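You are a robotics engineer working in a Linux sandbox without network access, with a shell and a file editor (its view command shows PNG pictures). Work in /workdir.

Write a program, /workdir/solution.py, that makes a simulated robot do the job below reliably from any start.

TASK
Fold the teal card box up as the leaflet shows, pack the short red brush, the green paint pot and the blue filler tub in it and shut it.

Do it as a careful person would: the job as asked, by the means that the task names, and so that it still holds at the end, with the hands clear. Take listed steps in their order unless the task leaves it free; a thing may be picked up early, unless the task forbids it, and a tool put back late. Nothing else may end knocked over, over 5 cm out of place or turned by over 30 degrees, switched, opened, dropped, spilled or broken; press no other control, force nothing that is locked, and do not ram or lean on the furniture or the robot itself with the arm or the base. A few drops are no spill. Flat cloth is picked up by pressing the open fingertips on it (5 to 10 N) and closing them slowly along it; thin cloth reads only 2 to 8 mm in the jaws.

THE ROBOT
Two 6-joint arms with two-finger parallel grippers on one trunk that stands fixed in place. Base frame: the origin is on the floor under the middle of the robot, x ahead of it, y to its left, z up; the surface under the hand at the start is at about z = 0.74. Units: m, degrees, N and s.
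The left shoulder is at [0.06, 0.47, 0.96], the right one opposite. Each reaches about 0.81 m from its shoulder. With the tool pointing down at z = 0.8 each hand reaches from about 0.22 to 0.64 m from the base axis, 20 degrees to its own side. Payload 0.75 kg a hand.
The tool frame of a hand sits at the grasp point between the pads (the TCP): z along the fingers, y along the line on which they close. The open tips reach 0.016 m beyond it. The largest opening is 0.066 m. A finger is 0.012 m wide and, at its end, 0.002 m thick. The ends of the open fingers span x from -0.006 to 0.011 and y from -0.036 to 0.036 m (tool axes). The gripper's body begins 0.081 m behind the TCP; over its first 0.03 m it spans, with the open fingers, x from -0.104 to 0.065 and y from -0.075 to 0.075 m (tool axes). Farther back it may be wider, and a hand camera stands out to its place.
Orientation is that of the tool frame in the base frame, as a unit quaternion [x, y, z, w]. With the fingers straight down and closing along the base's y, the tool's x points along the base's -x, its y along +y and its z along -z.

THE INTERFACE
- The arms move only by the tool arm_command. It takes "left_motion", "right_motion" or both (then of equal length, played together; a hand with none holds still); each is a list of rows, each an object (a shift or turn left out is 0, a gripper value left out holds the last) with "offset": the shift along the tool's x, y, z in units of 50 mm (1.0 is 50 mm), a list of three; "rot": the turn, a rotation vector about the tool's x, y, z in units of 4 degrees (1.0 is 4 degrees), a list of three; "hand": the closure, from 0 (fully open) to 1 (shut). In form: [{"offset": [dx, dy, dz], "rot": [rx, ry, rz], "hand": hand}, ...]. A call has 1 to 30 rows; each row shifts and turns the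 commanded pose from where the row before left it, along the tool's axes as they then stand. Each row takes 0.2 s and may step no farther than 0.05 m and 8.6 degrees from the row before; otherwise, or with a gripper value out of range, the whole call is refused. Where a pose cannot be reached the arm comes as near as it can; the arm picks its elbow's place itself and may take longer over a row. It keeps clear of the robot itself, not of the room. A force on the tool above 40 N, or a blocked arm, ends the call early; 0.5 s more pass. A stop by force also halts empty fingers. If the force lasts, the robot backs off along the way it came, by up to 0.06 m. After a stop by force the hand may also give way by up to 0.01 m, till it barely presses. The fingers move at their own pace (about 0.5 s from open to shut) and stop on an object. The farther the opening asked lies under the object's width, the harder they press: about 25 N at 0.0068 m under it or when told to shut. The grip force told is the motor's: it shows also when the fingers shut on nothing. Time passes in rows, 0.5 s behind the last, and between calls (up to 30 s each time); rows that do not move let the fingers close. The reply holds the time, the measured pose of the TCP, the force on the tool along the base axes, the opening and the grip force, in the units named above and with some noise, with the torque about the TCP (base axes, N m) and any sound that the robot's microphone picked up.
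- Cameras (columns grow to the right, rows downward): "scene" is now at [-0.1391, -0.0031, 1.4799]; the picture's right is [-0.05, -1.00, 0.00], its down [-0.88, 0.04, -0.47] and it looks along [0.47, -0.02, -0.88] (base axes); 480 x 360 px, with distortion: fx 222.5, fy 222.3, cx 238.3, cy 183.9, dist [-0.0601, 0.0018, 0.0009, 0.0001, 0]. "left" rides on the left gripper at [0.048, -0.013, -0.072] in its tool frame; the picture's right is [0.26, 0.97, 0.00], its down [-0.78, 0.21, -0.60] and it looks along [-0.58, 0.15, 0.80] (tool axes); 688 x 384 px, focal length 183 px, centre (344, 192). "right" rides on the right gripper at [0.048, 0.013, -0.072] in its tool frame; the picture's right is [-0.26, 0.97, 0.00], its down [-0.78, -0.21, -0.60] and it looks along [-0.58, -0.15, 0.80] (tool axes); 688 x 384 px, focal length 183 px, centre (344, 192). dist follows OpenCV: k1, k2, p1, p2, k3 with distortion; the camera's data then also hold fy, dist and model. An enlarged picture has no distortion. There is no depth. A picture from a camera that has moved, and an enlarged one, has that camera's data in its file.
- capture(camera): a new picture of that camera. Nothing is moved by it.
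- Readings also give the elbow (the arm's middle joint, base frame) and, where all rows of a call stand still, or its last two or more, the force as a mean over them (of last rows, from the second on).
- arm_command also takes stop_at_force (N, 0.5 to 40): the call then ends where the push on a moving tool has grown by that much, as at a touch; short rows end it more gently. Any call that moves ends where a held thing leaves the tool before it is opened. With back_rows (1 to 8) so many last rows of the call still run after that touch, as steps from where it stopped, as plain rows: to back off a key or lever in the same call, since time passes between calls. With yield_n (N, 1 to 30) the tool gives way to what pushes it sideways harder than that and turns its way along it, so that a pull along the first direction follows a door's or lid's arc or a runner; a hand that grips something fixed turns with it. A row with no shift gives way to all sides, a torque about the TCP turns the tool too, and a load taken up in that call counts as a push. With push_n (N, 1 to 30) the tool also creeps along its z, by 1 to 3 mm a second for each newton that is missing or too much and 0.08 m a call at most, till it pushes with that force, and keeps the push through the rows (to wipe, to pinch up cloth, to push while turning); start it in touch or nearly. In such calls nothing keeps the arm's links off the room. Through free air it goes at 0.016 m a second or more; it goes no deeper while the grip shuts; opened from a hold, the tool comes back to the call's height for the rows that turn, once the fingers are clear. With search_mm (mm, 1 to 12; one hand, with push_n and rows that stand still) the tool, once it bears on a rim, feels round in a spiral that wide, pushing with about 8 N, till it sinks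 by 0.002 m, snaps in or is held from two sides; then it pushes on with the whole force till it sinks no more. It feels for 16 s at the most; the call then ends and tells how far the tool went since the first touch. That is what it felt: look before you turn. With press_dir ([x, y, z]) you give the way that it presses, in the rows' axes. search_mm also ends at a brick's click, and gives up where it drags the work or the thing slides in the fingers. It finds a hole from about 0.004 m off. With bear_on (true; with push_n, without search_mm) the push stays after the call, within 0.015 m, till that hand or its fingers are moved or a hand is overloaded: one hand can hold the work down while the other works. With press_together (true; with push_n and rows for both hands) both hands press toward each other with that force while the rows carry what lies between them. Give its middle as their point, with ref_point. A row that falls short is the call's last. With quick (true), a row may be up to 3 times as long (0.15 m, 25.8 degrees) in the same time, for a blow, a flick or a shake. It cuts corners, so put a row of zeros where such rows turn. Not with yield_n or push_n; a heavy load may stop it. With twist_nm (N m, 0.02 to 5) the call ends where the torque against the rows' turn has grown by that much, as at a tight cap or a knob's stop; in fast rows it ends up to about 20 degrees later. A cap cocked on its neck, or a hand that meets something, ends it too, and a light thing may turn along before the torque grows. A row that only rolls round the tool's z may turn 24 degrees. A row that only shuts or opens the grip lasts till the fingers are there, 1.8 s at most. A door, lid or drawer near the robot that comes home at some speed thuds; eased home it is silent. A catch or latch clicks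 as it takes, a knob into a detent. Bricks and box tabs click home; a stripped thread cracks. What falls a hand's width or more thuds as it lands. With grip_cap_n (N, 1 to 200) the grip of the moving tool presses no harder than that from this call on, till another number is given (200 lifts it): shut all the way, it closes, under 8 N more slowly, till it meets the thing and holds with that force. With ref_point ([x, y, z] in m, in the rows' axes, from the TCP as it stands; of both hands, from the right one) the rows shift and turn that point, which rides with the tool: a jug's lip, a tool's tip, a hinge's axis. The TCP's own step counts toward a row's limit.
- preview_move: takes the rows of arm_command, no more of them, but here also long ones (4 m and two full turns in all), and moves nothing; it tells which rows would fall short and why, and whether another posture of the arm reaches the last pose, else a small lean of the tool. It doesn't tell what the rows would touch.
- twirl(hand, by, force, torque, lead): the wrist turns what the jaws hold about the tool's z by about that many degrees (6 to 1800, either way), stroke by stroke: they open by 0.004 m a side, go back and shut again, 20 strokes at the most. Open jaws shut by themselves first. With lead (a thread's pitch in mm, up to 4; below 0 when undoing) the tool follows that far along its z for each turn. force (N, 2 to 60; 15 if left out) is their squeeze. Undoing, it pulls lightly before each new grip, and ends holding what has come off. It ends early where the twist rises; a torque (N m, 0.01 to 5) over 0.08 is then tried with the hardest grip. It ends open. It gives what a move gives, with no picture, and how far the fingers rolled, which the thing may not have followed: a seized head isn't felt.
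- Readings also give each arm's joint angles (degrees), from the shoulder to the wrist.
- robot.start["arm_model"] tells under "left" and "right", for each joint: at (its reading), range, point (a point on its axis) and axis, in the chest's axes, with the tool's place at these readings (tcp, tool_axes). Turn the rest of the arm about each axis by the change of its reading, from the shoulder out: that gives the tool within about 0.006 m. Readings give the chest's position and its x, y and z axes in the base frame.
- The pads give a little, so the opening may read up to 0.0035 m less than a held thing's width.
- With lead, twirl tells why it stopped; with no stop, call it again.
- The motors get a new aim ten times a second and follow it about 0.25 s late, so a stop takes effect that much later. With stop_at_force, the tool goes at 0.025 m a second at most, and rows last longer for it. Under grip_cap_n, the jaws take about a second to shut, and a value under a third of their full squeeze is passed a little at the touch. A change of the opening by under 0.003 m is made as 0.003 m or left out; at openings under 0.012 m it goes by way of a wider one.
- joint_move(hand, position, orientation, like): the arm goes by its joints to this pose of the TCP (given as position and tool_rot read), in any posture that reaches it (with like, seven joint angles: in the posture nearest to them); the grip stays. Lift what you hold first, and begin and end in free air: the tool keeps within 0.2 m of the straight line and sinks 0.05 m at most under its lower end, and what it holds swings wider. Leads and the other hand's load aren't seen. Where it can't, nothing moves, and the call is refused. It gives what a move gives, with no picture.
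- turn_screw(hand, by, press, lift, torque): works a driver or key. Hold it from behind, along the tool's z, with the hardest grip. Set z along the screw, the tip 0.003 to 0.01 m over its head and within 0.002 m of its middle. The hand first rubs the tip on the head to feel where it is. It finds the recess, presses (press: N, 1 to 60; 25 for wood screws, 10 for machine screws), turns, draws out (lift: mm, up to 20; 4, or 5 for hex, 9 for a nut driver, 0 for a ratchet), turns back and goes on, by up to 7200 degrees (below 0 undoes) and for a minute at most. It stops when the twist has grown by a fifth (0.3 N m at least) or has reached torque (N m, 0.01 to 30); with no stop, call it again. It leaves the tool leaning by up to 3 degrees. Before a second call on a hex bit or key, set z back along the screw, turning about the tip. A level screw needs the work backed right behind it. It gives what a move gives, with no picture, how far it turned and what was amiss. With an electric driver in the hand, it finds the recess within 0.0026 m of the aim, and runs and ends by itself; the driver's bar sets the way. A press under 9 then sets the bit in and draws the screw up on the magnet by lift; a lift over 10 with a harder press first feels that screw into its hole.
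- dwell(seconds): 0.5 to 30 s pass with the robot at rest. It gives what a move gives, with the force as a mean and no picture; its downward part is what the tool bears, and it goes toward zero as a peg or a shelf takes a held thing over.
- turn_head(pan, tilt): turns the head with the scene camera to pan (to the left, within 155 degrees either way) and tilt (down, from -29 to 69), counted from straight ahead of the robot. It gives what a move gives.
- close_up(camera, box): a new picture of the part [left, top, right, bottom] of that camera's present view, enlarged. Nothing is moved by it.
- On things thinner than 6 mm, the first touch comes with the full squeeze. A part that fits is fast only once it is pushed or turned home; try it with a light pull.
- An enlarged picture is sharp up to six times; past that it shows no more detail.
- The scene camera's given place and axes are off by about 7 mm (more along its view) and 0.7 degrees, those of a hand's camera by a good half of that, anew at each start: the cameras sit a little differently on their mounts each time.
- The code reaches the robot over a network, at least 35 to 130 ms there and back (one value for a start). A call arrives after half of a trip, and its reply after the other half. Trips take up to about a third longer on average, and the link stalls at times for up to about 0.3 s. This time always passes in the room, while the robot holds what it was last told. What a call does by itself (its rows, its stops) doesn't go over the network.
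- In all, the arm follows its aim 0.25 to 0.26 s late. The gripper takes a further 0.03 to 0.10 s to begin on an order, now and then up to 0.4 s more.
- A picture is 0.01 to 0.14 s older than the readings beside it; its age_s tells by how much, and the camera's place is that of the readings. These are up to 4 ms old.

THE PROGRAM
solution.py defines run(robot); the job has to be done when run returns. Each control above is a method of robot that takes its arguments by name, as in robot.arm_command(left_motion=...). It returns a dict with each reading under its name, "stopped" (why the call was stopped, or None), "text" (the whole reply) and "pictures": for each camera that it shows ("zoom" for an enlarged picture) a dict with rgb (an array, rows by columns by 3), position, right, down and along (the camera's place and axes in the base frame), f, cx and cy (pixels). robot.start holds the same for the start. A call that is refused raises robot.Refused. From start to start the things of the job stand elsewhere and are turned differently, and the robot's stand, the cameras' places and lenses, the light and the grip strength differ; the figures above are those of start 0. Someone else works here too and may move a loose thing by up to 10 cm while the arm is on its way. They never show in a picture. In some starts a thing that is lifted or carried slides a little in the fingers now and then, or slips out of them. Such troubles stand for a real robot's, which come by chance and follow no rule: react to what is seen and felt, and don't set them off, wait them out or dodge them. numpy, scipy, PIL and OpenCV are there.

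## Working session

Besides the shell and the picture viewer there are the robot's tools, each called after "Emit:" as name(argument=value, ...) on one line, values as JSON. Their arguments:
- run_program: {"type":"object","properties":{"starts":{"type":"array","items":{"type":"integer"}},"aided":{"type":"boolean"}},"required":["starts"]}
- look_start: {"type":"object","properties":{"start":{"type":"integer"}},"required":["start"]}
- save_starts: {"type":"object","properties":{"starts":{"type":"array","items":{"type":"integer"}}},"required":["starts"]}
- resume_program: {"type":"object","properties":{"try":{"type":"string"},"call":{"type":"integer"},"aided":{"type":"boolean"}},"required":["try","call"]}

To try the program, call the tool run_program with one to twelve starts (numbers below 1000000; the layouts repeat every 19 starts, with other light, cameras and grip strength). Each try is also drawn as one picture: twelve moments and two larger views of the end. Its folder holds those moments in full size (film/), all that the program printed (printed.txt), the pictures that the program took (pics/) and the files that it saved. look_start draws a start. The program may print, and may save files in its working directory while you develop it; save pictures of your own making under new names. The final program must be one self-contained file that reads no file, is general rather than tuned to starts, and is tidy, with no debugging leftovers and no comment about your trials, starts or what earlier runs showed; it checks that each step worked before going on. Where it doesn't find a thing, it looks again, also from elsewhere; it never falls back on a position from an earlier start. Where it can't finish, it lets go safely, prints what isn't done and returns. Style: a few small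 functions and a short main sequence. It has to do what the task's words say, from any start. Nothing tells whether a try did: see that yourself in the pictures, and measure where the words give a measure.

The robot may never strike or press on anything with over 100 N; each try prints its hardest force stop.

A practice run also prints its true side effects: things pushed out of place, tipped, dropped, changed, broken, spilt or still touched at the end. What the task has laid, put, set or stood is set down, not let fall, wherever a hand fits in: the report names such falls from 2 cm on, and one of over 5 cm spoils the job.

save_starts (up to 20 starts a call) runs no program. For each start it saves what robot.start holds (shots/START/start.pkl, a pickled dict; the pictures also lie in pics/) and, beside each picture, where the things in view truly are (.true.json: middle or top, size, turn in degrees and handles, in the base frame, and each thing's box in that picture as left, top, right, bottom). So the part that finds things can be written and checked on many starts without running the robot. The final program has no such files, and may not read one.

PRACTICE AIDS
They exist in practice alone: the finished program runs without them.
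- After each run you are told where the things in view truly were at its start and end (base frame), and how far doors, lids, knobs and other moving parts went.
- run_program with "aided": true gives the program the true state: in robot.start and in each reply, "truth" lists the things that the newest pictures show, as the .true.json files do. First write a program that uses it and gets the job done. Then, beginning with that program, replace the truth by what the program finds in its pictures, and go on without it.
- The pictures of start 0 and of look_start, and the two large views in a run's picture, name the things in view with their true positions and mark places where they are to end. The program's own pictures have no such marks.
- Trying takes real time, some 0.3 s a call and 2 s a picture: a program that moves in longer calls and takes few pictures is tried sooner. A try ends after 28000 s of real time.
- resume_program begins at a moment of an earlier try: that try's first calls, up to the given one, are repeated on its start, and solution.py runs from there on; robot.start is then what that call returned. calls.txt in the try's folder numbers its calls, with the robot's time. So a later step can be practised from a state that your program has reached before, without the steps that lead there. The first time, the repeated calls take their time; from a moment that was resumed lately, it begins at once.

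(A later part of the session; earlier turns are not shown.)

View /workdir/pics/m.png

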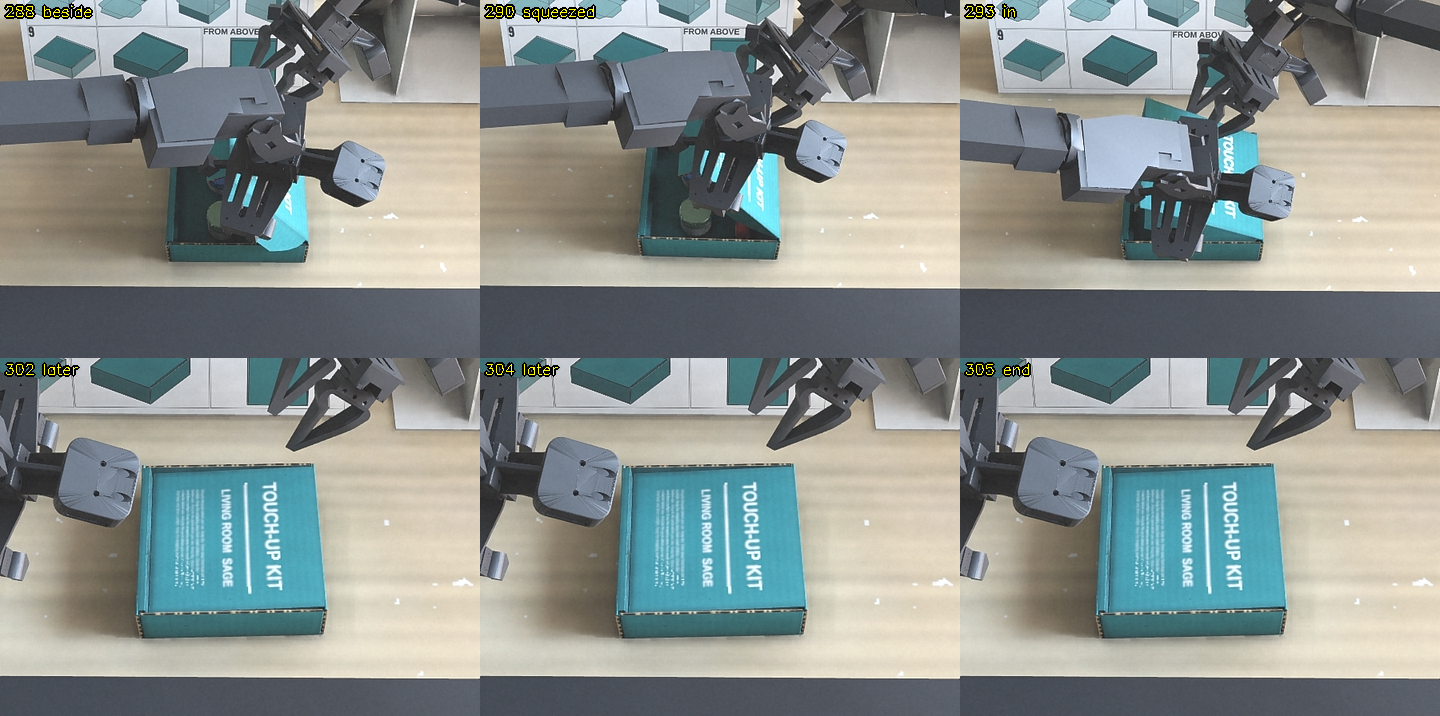

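```bash
cd /workdir && ls && wc -l src/* && cat src/a_geo.py src/b_box.py
```

```text
C0.pkl
__pycache__
an1.py
an10.py
an11.py
an2.py
an3.py
an4.py
an5.py
an6.py
an7.py
an8.py
an9.py
dev.py
dry.py
ev1.py
ev2.py
ev3.py
ev4.py
exp
geo.py
kin.py
lib.py
mk
mont.py
o
old
pics
rect.py
runs
shots
solution.py
src
srch.py
start0
top.py
truth.py
tv.py
v
vis.py
  107 src/a_geo.py
  105 src/b_box.py
  215 src/c_vis.py
  222 src/d_arm.py
  288 src/f_ops.py
   84 src/x_dev.py
 1021 total
import cv2
import numpy as np
from scipy.ndimage import map_coordinates
from scipy.optimize import least_squares
from scipy.spatial import ConvexHull
from scipy.spatial.transform import Rotation


class Trouble(Exception):
    """A move or a step did not come off."""


# ---------------------------------------------------------------- geometry (mm, degrees)

TABLE = 740.0
X, Y, Z = np.eye(3)


def cos(degrees):
    return np.cos(np.radians(degrees))


def sin(degrees):
    return np.sin(np.radians(degrees))


def unit(v):
    return np.asarray(v, float) / np.linalg.norm(v, axis=-1, keepdims=True)


def heading(v):
    return np.degrees(np.arctan2(v[1], v[0]))


def turn(axis, degrees):
    return Rotation.from_rotvec(np.asarray(axis, float) * np.radians(degrees)).as_matrix()


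def rotvec(R):
    return Rotation.from_matrix(R).as_rotvec(degrees=True)


def orthonormal(R):
    U, _, V = np.linalg.svd(R)
    return U @ V


def pose(p=(0, 0, 0), R=np.eye(3)):
    T = np.eye(4)
    T[:3, :3], T[:3, 3] = R, p
    return T


def on_table(x, y, yaw=0):
    return pose((x, y, TABLE), turn(Z, yaw))


def about(point, axis, degrees):
    R = turn(axis, degrees)
    return pose(point - R @ np.asarray(point, float), R)


def aim(p, fingers, closing):
    z = unit(fingers)
    y = unit(closing - z * (z @ closing))
    return pose(p, np.array([np.cross(y, z), y, z]).T)


def inv(T):
    return pose(-T[:3, :3].T @ T[:3, 3], T[:3, :3].T)


def apply(T, P):
    return np.asarray(P, float) @ T[:3, :3].T + T[:3, 3]


def nudge(x):
    return pose(x[:3], turn(x[3:6], 1))


def raised(T, height):
    return pose(height * Z) @ T


def difference(A, B):
    return np.r_[B[:3, 3] - A[:3, 3], rotvec(B[:3, :3] @ A[:3, :3].T)]


def between(A, B, t):
    d = difference(A, B) * t
    return pose(A[:3, 3] + d[:3], turn(d[3:], 1) @ A[:3, :3])


def line(A, B, step, swing=6):
    d = difference(A, B)
    n = int(max(np.linalg.norm(d[:3]) / step, np.linalg.norm(d[3:]) / swing)) + 1
    return [between(A, B, (i + 1) / n) for i in range(n)]


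def keyed(*keys):
    """Rows of numbers running evenly from key to key; each key but the first begins with its count of rows."""
    rows = [np.array(keys[0], float)]
    for count, *key in keys[1:]:
        rows += list(np.linspace(rows[-1], key, count + 1)[1:])
    return rows


# ---------------------------------------------------------------- the box

CARD = 2.8
FAR, NEAR = 'far', 'near'


def panels():
    """Each panel's parent, a point on its crease, the way it extends from there, and its outline in the flat blank."""
    def mirrored(half):
        return half + [(-u, v) for u, v in half[::-1]]

    table = {
        'base': (None, None, None, mirrored([(86.5, 86.5), (86.5, -86.5)])),
        'front wall': ('base', (0, 86.5), (0, 1), mirrored([(88, 131.8), (88, 86.5)])),
        'wall top': ('front wall', (0, 131.8), (0, 1), mirrored([(84, 138.5), (84, 131.8)])),
        'inner wall': ('wall top', (0, 138.5), (0, 1), mirrored(
            [(29.5, 183.5), (31, 186.5), (63.5, 186.5), (65, 183.5), (81.3, 183.5), (84, 138.5)])),
        'back wall': ('base', (0, -86.5), (0, -1), mirrored([(86, -86.5), (86, -131.4)])),
        'lid': ('back wall', (0, -131.4), (0, -1), mirrored([(82.2, -131.4), (82.2, -295)])),
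        'flap': ('lid', (0, -295), (0, -1), mirrored([(77, -295), (65.2, -331.5)]))}
    for where, s in (FAR, 1), (NEAR, -1):
        for name, parent, (u, v), (du, dv), outline in [
                ('side', 'base', (86.5, 0), (1, 0), [(86.5, 85), (131.7, 85), (131.7, -84.5), (86.5, -84.5)]),
                ('front ear', f'{where} side', (86.5, 83.3), (0, 1),
                 [(89.5, 144), (120, 144), (130, 124), (130, 83.3), (89.5, 83.3)]),
                ('back ear', f'{where} side', (86.5, -83), (0, -1),
                 [(89.5, -83), (130, -83), (130, -117), (120, -136), (89.5, -136)]),
                ('wing', 'lid', (81.9, -213), (1, 0),
                 [(81.9, -138), (95, -143.5), (105, -156), (118.6, -179), (118.6, -274), (81.9, -288)])]:
            table[f'{where} {name}'] = parent, (s * u, v), (s * du, dv), [(s * a, b) for a, b in outline][::s]
    return table


PANELS = panels()
SLOTS = [[(30, 83.3), (30, 79), (65.5, 79), (65.5, 83.3)][::-1], [(-30, 83.3), (-30, 79), (-65.5, 79), (-65.5, 83.3)]]


def rim(outline, hole=False):
    """Points along an outline of the flat blank, each with the direction that leads off the card."""
    corners, points = np.array(outline, float), []
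    sense = np.sign(cv2.contourArea(corners.astype(np.float32), True)) * (-1 if hole else 1)
    for a, b in zip(corners, np.roll(corners, -1, 0)):
        t = unit(b - a)
        points += [[*(a + t * s), 0, sense * t[1], -sense * t[0], 0] for s in np.arange(3, np.linalg.norm(b - a) - 2.9, 3)]
    return np.array(points)


RIMS = {name: rim(panel[3]) for name, panel in PANELS.items()}
RIMS['base'] = np.vstack([rim(slot, True) for slot in SLOTS])
HULLS = {name: ConvexHull(panel[3]).equations for name, panel in PANELS.items()}


def family(name):
    return [name] + [member for child, panel in PANELS.items() if panel[0] == name for member in family(child)]


class Box:
    """Where the box stands and how far each crease is bent."""

    def __init__(self, T):
        self.T, self.angle = T, dict.fromkeys(list(PANELS)[1:], 0.0)

    @staticmethod
    def flat_crease(name):
        _, point, way, _ = PANELS[name]
        return pose((*point, CARD / 2), np.array([[*way, 0], [-way[1], way[0], 0], Z]).T)

    def crease(self, name):
        """Frame on the crease: x toward the unbent panel, z to the inside of the box."""
        return self.panel(PANELS[name][0]) @ self.flat_crease(name)

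    def panel(self, name):
        if name == 'base':
            return self.T
        return self.crease(name) @ pose(R=turn(-Y, self.angle[name])) @ inv(self.flat_crease(name))

    def face(self, name, eye):
        """The frame of that face of a panel which is turned to the eye."""
        T = self.panel(name)
        return T @ pose(CARD * (apply(inv(T), eye)[2] > 0) * Z)

    def outlines(self, eye):
        return [apply(self.face(name, eye), [(u, v, 0) for u, v in panel[3]]) for name, panel in PANELS.items()]

    def covers(self, eye, P, own):
        """Whether a panel other than a point's own lies between the eye and the point."""
        hit = np.zeros(len(P), bool)
        for name, hull in HULLS.items():
            back = inv(self.panel(name))
            start, ends = apply(back, eye) - CARD / 2 * Z, apply(back, P) - CARD / 2 * Z
            share = start[2] / (start[2] - ends[:, 2] + 1e-9)
            through = (start + share[:, None] * (ends - start))[:, :2]
            hit |= (own != name) & (share > 0) & (share < 1) & ((through @ hull[:, :2].T + hull[:, 2]).max(1) < 0)
        return hit

    def edges(self, eye, names=tuple(PANELS), cut=False):
        """Visible points where the teal faces end, or on the brown cut, with the ways off the card and along it."""
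        parts, own = [], []
        for name in names:
            T, points = self.panel(name) @ pose(CARD / 2 * Z) if cut else self.face(name, eye), RIMS[name]
            parts.append([apply(T, points[:, :3]), points[:, 3:] @ T[:3, :3].T, np.cross(points[:, 3:], Z) @ T[:3, :3].T])
            own += [name] * len(points)
        edges = np.concatenate(parts, 1)
        return edges[:, ~self.covers(eye, edges[0], np.array(own))]
```

```bash
cd /workdir && cat src/c_vis.py
```

```text
# ---------------------------------------------------------------- pictures

def tint(rgb):
    teal = rgb[..., 1:].mean(-1) - rgb[..., 0]
    return teal / (teal + 2 * rgb[..., 0] + 20)


class Picture:
    def __init__(self, data, correction=np.eye(4)):
        self.T = correction @ pose(np.array(data['position']) * 1000,
                                   orthonormal(np.array([data['right'], data['down'], data['along']]).T))
        self.f = np.array([data['f'], data.get('fy', data['f'])])
        self.c = np.array([data['cx'], data['cy']]) - 0.5
        self.k = data.get('dist', [0, 0])
        self.rgb = cv2.GaussianBlur(data['rgb'].astype(np.float32), (0, 0), 0.8)
        self.teal = self.rgb[..., 1:].mean(-1) - self.rgb[..., 0]
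        self.tint = tint(self.rgb)

    def pixel(self, P, T=None):
        P = apply(inv(self.T if T is None else T), P)
        x = P[..., :2] / np.maximum(P[..., 2:], 1)
        r = np.minimum((x ** 2).sum(-1, keepdims=True), 3)
        return x * (1 + self.k[0] * r + self.k[1] * r * r) * self.f + self.c

    def inside(self, p, margin=4):
        h, w = self.teal.shape
        return (p[..., 0] > margin) & (p[..., 0] < w - 1 - margin) & (p[..., 1] > margin) & (p[..., 1] < h - 1 - margin)

    def across(self, edges, T=None):
        """Pixels of edge points, and the unit steps in the picture that lead off the card."""
        P, off, along = edges
        p = self.pixel(P, T)
        t = unit(self.pixel(P + along, T) - p + 1e-9)
        n = np.stack([-t[:, 1], t[:, 0]], 1)
        return p, n * np.sign(((self.pixel(P + off, T) - p) * n).sum(1))[:, None]


def sample(image, p):
    return map_coordinates(image, [p[..., 1], p[..., 0]], order=1, mode='nearest')


def teal_ends(pic, T, edges, reach):
    """For each edge point, the place within reach (pixels) where the teal ends most sharply."""
    p, n = pic.across(edges, T)
    s = np.arange(-reach - 2, reach + 2.1, 0.5)
    path = p[:, None] + s[:, None] * n[:, None]
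    teal, hue = sample(pic.teal, path), sample(pic.tint, path)
    drop = (teal[:, :-4] - teal[:, 4:]) * (hue[:, :-4] > 0.16)
    i, k = np.arange(len(p)), drop.argmax(1).clip(1, len(s) - 6)
    a, b, c = drop[i, k - 1], drop[i, k], drop[i, k + 1]
    off = s[k + 2] + 0.25 * (a - c) / np.minimum(a - 2 * b + c, -1e-6)
    ok = pic.inside(p) & (apply(inv(T), edges[0])[:, 2] > 30) & (abs(off) < reach + 0.5)
    ok &= (b > 8) & (hue[i, k] - hue[i, k + 4] > 0.08)
    if reach > 5:
        ok &= sample(pic.tint, p + (off + 5)[:, None] * n) < 0.1
    return ok, p + off[:, None] * n, n


def fit_edges(pic, camera, count, edges, reaches):
    """The numbers x for which camera(x) sees the edges where the picture has them, their information, and the hits."""
    x = np.zeros(count)
    for reach in reaches:
        ok, found, n = teal_ends(pic, camera(x), edges, reach)
        if ok.sum() < 25:
            return None

        def miss(x):
            return ((pic.pixel(edges[0, ok], camera(x)) - found[ok]) * n[ok]).sum(1)
        for _ in range(4):
            r = miss(x)
            J = np.stack([(miss(x + e * 0.01) - r) / 0.01 for e in np.eye(count)], 1)
            w = 1 / (1 + (r / (reach / 5 + 0.1)) ** 2)
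            information = J.T @ (J * w[:, None])
            x = x - np.linalg.solve(information + np.eye(count) * reach * 0.01, J.T @ (w * r))
    return x, information, abs(r) < 1


def locate_camera(pic, T, blank, reaches):
    """The camera's pose and its information matrix from a view of the flat blank, starting at a guess T."""
    edges = blank.edges(T[:3, 3])
    edges = edges[:, ~blank.covers(T[:3, 3], edges[0] + 3 * edges[1] - 2 * Z, '') | (abs(apply(inv(blank.T), edges[0])[:, 1] - 81) < 3)]
    fit = fit_edges(pic, lambda x: T @ nudge(x), 6, edges, reaches)
    return (T @ nudge(fit[0]), fit[1], fit[2].sum()) if fit and fit[2].mean() > 0.75 else None


def plan(pic, centre, half, height=0, step=3):
    """A picture laid onto a level plane: the points of a square grid, and their colours."""
    ticks = np.arange(-(half // step), half // step + 1) * step
    points = np.stack(np.broadcast_arrays(centre[0] + ticks[:, None], centre[1] + ticks, TABLE + height), -1)
    return points, cv2.remap(pic.rgb, pic.pixel(points).astype(np.float32), None, cv2.INTER_LINEAR)


def bare(rgb):
    """Where the light wood of the table shows."""
    light = 3 * rgb[..., 1] - 2 * rgb[..., 2]
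    return (light > 0.7 * np.percentile(light[rgb[..., 1] > 0], 85)) & (tint(rgb) < 0.1)


def card_or_table(rgb):
    """1 for card, -1 for table, and next to nothing for what may hide either."""
    return np.clip((tint(rgb) - 0.1) / 0.1, -0.1, 1) - 0.9 * bare(rgb).astype(np.float32)


def fill(shape, polygons):
    mask = np.zeros(shape, np.float32)
    for polygon in polygons:
        cv2.fillPoly(mask, [np.round(polygon * 16).astype(np.int32)], 1, shift=4)
    return mask


def search_box(pic, box, reach, turns):
    """The pose within reach and turns of the expected one at which the box's silhouette covers the most card."""
    step, half, eye, expected = 4, 380, pic.T[:3, 3], box.T
    points, rgb = plan(pic, expected[:3, 3], half + reach, 0, step)
    evidence, middle, best = card_or_table(rgb), points[half // step:-(half // step), half // step:-(half // step)], None
    for degrees in turns:
        box.T = expected @ pose(R=turn(Z, degrees))
        shadows = [eye + (P - eye) * (TABLE - eye[2]) / (P[:, 2:] - eye[2]) for P in box.outlines(eye)]
        template = fill((2 * half // step + 1,) * 2, [(P - expected[:3, 3] + half)[:, 1::-1] / step for P in shadows])
        scores = cv2.matchTemplate(evidence, template, cv2.TM_CCORR) / template.sum()
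        if best is None or scores.max() > best[0]:
            best = scores.max(), pose(middle.reshape(-1, 3)[scores.argmax()], box.T[:3, :3])
    box.T = expected
    return best[1]


def refine_box(pic, box, guess):
    """How many edge points agree with the picture, and at which pose near a guess they do."""
    def moved(x):
        return guess @ nudge([x[0], x[1], 0, 0, 0, x[2]])
    expected, box.T = box.T, guess
    edges, box.T = box.edges(pic.T[:3, 3]), expected
    fit = fit_edges(pic, lambda x: guess @ inv(moved(x)) @ pic.T, 3, edges, (7, 5, 3, 2, 2))
    return (fit[2].sum(), moved(fit[0])) if fit else (0, guess)


def locate_box(pic, box, reach=120, turns=range(-30, 31, 3)):
    """Put the box where the picture shows it; False if it doesn't show."""
    near, far = (refine_box(pic, box, guess) for guess in (box.T, search_box(pic, box, reach, turns)))
    hits, T = near if near[0] > 0.95 * far[0] else far
    if hits >= 60:
        box.T = T
    return hits >= 60


def measure(pic, box, name, angles):
    """Set a crease to the angle at which the silhouette and the cut edges fit the picture best."""
    eye, evidence = pic.T[:3, 3], card_or_table(pic.rgb)
    lines = np.clip(cv2.morphologyEx(pic.tint, cv2.MORPH_BLACKHAT, np.ones((7, 7))) / 0.15 - 0.25, -0.25, 1)
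    scale = (pic.f[0] / np.linalg.norm(box.T[:3, 3] - eye)) ** 2
    scores = []
    for box.angle[name] in angles:
        P, off, _ = box.edges(eye, family(name), cut=True)
        facing = np.clip((unit(eye - P) * off).sum(1), 0, 1)
        covered = (evidence * fill(evidence.shape, [pic.pixel(P) for P in box.outlines(eye)])).sum() / scale
        scores.append(covered + 16 * facing @ sample(lines, pic.pixel(P)))
    box.angle[name] = angles[np.argmax(scores)]
    return np.array(scores)


def table_edges(pic):
    """How near to the robot and how far to its left the table is seen to reach."""
    points, rgb = plan(pic, (400, 280), 220)
    x, y, wood = points[:, 0, 0], points[0, :, 1], bare(rgb) | (tint(rgb) > 0.2)
    near = x[np.argmax(wood[:, y < 260].mean(1) > 0.5)] + 8
    return near, y[wood[(x > near) & (x < near + 200)].mean(0) > 0.4].max() - 5


# ---------------------------------------------------------------- the things to pack

class Thing:
    """One of the things to pack: its size, the colour that marks it and its place in the box."""

    def __init__(self, name, length, width, height, place, colour):
        self.name, self.length, self.width, self.height, self.place, self.colour = name, length, width, height, place, colour
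        self.T = None

    def spine(self, T):
        """Points whose circles of the thing's width make up its outline."""
        return apply(T, np.outer(np.linspace(-0.5, 0.5, 7) * (self.length - self.width), X))[:, :2]

    def find(self, pic, around, reach):
        """Where the thing stands, judged by its coloured lid or handle; None if that isn't seen."""
        step, long = 1.5, self.length > self.width
        points, rgb = plan(pic, around, reach + 70, self.height - 5, step)
        member = np.clip(self.colour(*np.moveaxis(np.log(rgb + 8), -1, 0)), 0, 1)
        _, labels, stats, _ = cv2.connectedComponentsWithStats(
            cv2.morphologyEx((member > 0.5).astype(np.uint8), cv2.MORPH_OPEN, np.ones((5, 5))))
        wanted, found = np.array([19, 60] if long else [self.width] * 2), []
        for label in 1 + np.flatnonzero(stats[1:, cv2.CC_STAT_AREA] * step ** 2 > 500):
            P = points[labels == label]
            spread, axes = np.linalg.eigh(np.cov(P[:, :2].T))
            misfit = abs(np.log(np.sqrt(spread * (12 if long else 16)) / wanted)).max()
            found.append((misfit - member[labels == label].mean() / 3, P.mean(0), heading(axes[:, 1]) * long))
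        if not found or min(f[0] for f in found) > 0.15:
            return None
        _, middle, yaw = min(found, key=lambda f: f[0])
        if not long:
            return on_table(*middle[:2])
        ways = [on_table(*middle[:2], yaw + flip) for flip in (0, 180)]
        return max(ways, key=lambda T: self.bristles(pic, T)) @ pose(30 * X)

    def bristles(self, pic, T):
        """How much a strip beyond the handle's end differs from what lies on both its sides."""
        strips = [pic.pixel(apply(T, [(x, y, self.height / 2) for x in range(34, 80, 3)])) for y in (0, -24, 24)]
        middle, *sides = (np.stack([sample(pic.rgb[..., c], p) for c in range(3)]) for p in strips)
        return np.min([abs(middle - side).sum(0) for side in sides], 0).sum()


def things():
    return [Thing('red brush', 119, 24, 17, (0, -42), lambda r, g, b: (r - np.maximum(g, b)) / 0.4 - 2 * abs(g - b)),
            Thing('blue tub', 50, 50, 28, (36, 16), lambda r, g, b: np.minimum(b - g - 0.12, g - r) / 0.25),
            Thing('green pot', 42, 42, 34, (-36, 16), lambda r, g, b: np.minimum(g - r - 0.04, 2 * (g - b) + 0.1) / 0.2)]
```

```bash
cd /workdir && cat src/d_arm.py
```

```text
# ---------------------------------------------------------------- arms

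TIP = pose((2.5, 0, 16))
JOINTS = [0, 1, 3, 4, 5, 6]
STIFFNESS = np.array([1.35, 4.7, 3.5, 0.55, 2.1, 0.4])


class Step:
    """A pose of the fingertips, the opening, the force exerted at a point of the hand, and a twist (N mm)."""

    def __init__(self, T, gap=None, force=(0, 0, 0), at=(0, 0, 0), twist=(0, 0, 0)):
        self.T, self.gap = T, gap
        self.force, self.at, self.twist = np.array([force, at, twist], float)


class Arm:
    def __init__(self, robot, name):
        self.robot, self.name, self.side = robot, name, 1 if name == 'left' else -1
        model, chest = robot.start['arm_model'][name], np.array(robot.start['chest position'])
        self.at, self.range = np.array(model['at'])[JOINTS], np.array(model['range'])[JOINTS]
        self.points, self.axes = (np.array(model['point'])[JOINTS] + chest) * 1000, unit(np.array(model['axis'])[JOINTS])
        self.home = pose((model['tcp'] + chest) * 1000, orthonormal(np.array(model['tool_axes']).T)) @ TIP
        self.error, self.views = np.zeros(12), []
        self.read(robot.start)
        self.command, self.lead, self.aimed = self.told, np.zeros(6), self.q
        self.mount = inv(self.told) @ Picture(robot.start['pictures'][name]).T

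    def chain(self, q):
        T, points, axes = np.eye(4), [], []
        for point, axis, angle in zip(self.points, self.axes, q - self.at):
            points.append(apply(T, point))
            axes.append(T[:3, :3] @ axis)
            T = T @ about(point, axis, angle)
        return T @ self.home, np.array(points), np.array(axes)

    def solve(self, T, q):
        for _ in range(40):
            F, points, axes = self.chain(q)
            e = difference(F, T) * [1, 1, 1, 3, 3, 3]
            if np.linalg.norm(e) < 0.02:
                break
            J = np.vstack([np.cross(axes, F[:3, 3] - points).T * np.pi / 180, 3 * axes.T])
            step = np.linalg.solve(J.T @ J + 1e-3 * np.eye(6), J.T @ e)
            q = np.clip(q + step / max(1, abs(step).max() / 20), *self.range.T)
        return q, np.linalg.norm(e)

    def base(self, error):
        return about(np.array([350.0, 0, TABLE]), np.r_[error[9:11], 0], 1) @ pose(error[6:9])

    def true_pose(self, q, error=None):
        error = self.error if error is None else error
        return self.base(error) @ self.chain(q + error[:6])[0]

    def joints_for(self, T, q):
        q, miss = self.solve(inv(self.base(self.error)) @ T, q + self.error[:6])
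        if miss > 1:
            raise Trouble(f'the {self.name} hand cannot reach {T[:3, 3].round()}')
        return q - self.error[:6]

    def posture(self, T):
        """Joints for a pose, with the elbow up and the wrist bent down."""
        swing = -self.side * heading(T[:3, 3] - 216 * T[:3, 2] - self.points[0])
        roll = (swing + self.side * (heading(T[:3, 1]) - 90) + 180) % 360 - 180
        return self.joints_for(T, np.array([swing, 15, 85, 0, 75, roll]))

    def read(self, reply):
        def get(key):
            return np.array(reply[f'{self.name}_{key}'])
        self.told = pose(get('position') * 1000, Rotation.from_quat(get('tool_rot')).as_matrix()) @ TIP
        self.q = self.solve(self.told, get('joint angles')[JOINTS])[0]
        self.gap, self.force, self.grip = get('finger_gap') * 1000, get('contact_force'), get('grip_force')

    @property
    def T(self):
        return self.true_pose(self.q)

    @property
    def goal(self):
        return self.true_pose(self.aimed)

    def slack(self, q):
        """How far each joint sags under the arm's weight, and how far it trails for friction."""
        F, p, axes = self.chain(q)
        hand = F[:3, 3] - 130 * F[:3, 2]

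        def lever(j, point):
            return np.cross(point - p[j], -Z) @ axes[j] / 100
        shoulder = 0.8 * lever(1, (p[1] + p[2]) / 2) + 0.8 * lever(1, (p[2] + p[4]) / 2) + lever(1, hand)
        sag = np.array([0, 0.07 + 0.137 * shoulder, 0.4, 0.6 * lever(3, hand), 0.06 + 0.43 * lever(4, hand), 0])
        return sag, np.array([0.33, 0.2 + 0.06 * abs(shoulder), 0.48, 0.25, 0.2, 0.35])

    def command_for(self, step):
        """The pose to ask for, so that the soft joints come to the step's pose and exert its force."""
        q = self.joints_for(step.T, self.aimed)
        self.lead, self.aimed = np.clip(self.lead + (q - self.aimed) * 12, -1, 1), q
        sag, play = self.slack(q)
        F, points, axes = self.chain(q)
        torque = (np.cross(axes, apply(F, step.at) - points) @ step.force + axes @ step.twist) / 1000
        return self.chain(np.clip(q - sag + play * self.lead + torque / STIFFNESS, *self.range.T))[0]

    def rows_to(self, command, gap, count):
        start, rows = self.command @ inv(TIP), []
        poses = [between(start, command @ inv(TIP), i / count) for i in range(count + 1)]
        for A, B in zip(poses, poses[1:]):
            shift = inv(A) @ B
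            rows.append({'offset': list(shift[:3, 3] / 50), 'rot': list(rotvec(shift[:3, :3]) / 4)})
            if gap is not None:
                rows[-1]['hand'] = float(np.clip(1 - gap / 66, 0, 1))
        self.command = command
        return rows

    def follow(self, steps):
        play({self: steps})

    def go(self, *poses, gap=None, step=25):
        poses = [self.goal, *poses]
        self.follow([Step(T, gap) for A, B in zip(poses, poses[1:]) for T in line(A, B, step)])

    def travel(self, T, gap=None, height=75):
        """Up to a height over the table, across by the joints, and down to the pose."""
        A = self.goal
        up, over = (raised(P, max(0, TABLE + height - P[2, 3])) for P in (A, T))
        start, end = self.joints_for(up, self.aimed), self.posture(over)
        count = int(max(abs(end - start).max() / 7, np.linalg.norm(over[:3, 3] - up[:3, 3]) / 35)) + 2
        across = [self.true_pose(q) for q in np.linspace(start, end, count)]
        across = [raised(P, max(0, TABLE + height - P[2, 3])) for P in across[1:]]
        self.follow([Step(P) for P in line(A, up, 20)] + [Step(P, gap) for P in across + line(over, T, 20)])

    def cap(self, newtons):
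        self.read(self.robot.arm_command(**{f'{self.name}_motion': [{'hand': 1}] * 3}, grip_cap_n=newtons))

    def jump(self, T):
        self.aimed = self.posture(T)
        self.command = self.chain(self.aimed)[0]
        tcp = self.command @ inv(TIP)
        self.read(self.robot.joint_move(hand=self.name, position=list(tcp[:3, 3] / 1000),
                                        orientation=list(Rotation.from_matrix(tcp[:3, :3]).as_quat()),
                                        like=list(np.insert(self.aimed, 2, 0))))

    def stand_by(self):
        self.travel(aim((330, self.side * 300, TABLE + 140), -Z, Y), height=120)

    def picture(self):
        return Picture(self.robot.capture(camera=self.name)['pictures'][self.name])

    def find_mount(self):
        pic = Picture(self.robot.close_up(camera=self.name, box=[244, 110, 444, 222])['pictures']['zoom'])
        mask = (pic.teal < 0.55 * np.median(pic.teal[:, 280:400])) & (pic.smooth[..., 1] < 0.85 * np.median(pic.smooth[:, 280:400, 1]))
        mask = cv2.morphologyEx(mask.astype(np.uint8), cv2.MORPH_OPEN, np.ones((3, 3)))
        labels = cv2.connectedComponents(mask)[1]
        corners = np.array([[5, -self.gap / 2, 0], [-5, -self.gap / 2, 0], [5, self.gap / 2, 0], [-5, self.gap / 2, 0]])
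        found = []
        for sign in (-1, 1):
            root = pic.pixel(np.array([0, sign * (self.gap / 2 + 2), -14]), self.mount).round().astype(int)
            patch = labels[max(root[1] - 30, 0):root[1] + 30, max(root[0] - 30, 0):root[0] + 30]
            points = np.argwhere(labels == np.bincount(patch[patch > 0]).argmax())[:, ::-1]
            near = (sign > 0) == (self.name == 'right')
            for way in ([1, -0.7] if near else [0.5, -0.8]), ([1, 0.28] if near else [1, -0.15]):
                reach = points @ unit([-sign * way[0], way[1]])
                found.append(points[reach > reach.max() - 0.7].mean(0))
        fit = least_squares(lambda x: (pic.pixel(corners, pose(x) @ self.mount) - found).ravel(), np.zeros(3), loss='soft_l1')
        self.mount = pose(fit.x) @ self.mount
        print(self.name, 'mount', fit.x.round(1), fit.fun.round(1))

    def calibrate(self, blank):
        pic = self.picture()
        fit = locate_camera(pic, inv(blank) @ self.T @ self.mount)
        if fit is None:
            return False
        camera, info = blank @ fit[0], fit[1]
        spread = np.linalg.inv(info) * 6 + np.diag([0.4, 0.4, 0.4, 0.15, 0.15, 0.15]) ** 2
        self.views.append((self.q, camera, np.linalg.cholesky(np.linalg.inv(spread)).T))
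        before = difference(self.T, camera @ inv(self.mount))
        self.refit()
        print(self.name, 'view', fit[2], before.round(1), difference(self.T, camera @ inv(self.mount)).round(1))
        return True

    def refit(self):
        prior = np.array([1.5, 1, 1, 2.5, 2.5, 2.5, 10, 10, 10, 0.5, 0.5, 1])

        def miss(error):
            out = [error / prior]
            for q, camera, weight in self.views:
                D = inv(self.true_pose(q, error) @ self.mount) @ camera
                out.append(weight @ np.r_[D[:3, 3], rotvec(D[:3, :3])])
            return np.concatenate(out)
        self.error = least_squares(miss, self.error, loss='soft_l1', f_scale=2).x


def play(paths):
    """Take one arm or both through their steps, in time with each other."""
    arms, before = list(paths), [arm.aimed for arm in paths]
    try:
        plan = [[(arm.command_for(step), step.gap) for arm, step in zip(arms, steps)] for steps in zip(*paths.values())]
    except Trouble:
        for arm, q in zip(arms, before):
            arm.aimed = q
        raise
    while plan:
        rows, done = [], []
        for i, targets in enumerate(plan):
            count = max(len(line(arm.command @ inv(TIP), T @ inv(TIP), 48, 8.4)) for arm, (T, _) in zip(arms, targets))
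            if rows and len(rows) + count > 30:
                break
            rows += zip(*(arm.rows_to(T, gap, count) for arm, (T, gap) in zip(arms, targets)))
            done += [i + 1] * count
        reply = arms[0].robot.arm_command(**{f'{arm.name}_motion': list(part) for arm, part in zip(arms, zip(*rows))})
        stop = reply['stopped'] or ''
        for arm in arms:
            arm.read(reply)
            if stop or 'out of reach' in reply['text']:
                arm.command, arm.adrift = arm.chain(arm.q - 0.85 * arm.slack(arm.q)[0])[0], True
        if 'left the tool' in stop:
            plan = plan[done[int(stop.split()[3]) - 1] - 1:]
        elif stop or 'out of reach' in reply['text']:
            for arm in arms:
                arm.aimed = arm.q
            raise Trouble(f'a move fell short: {stop or "out of reach"}')
        else:
            plan = plan[done[-1]:]
```

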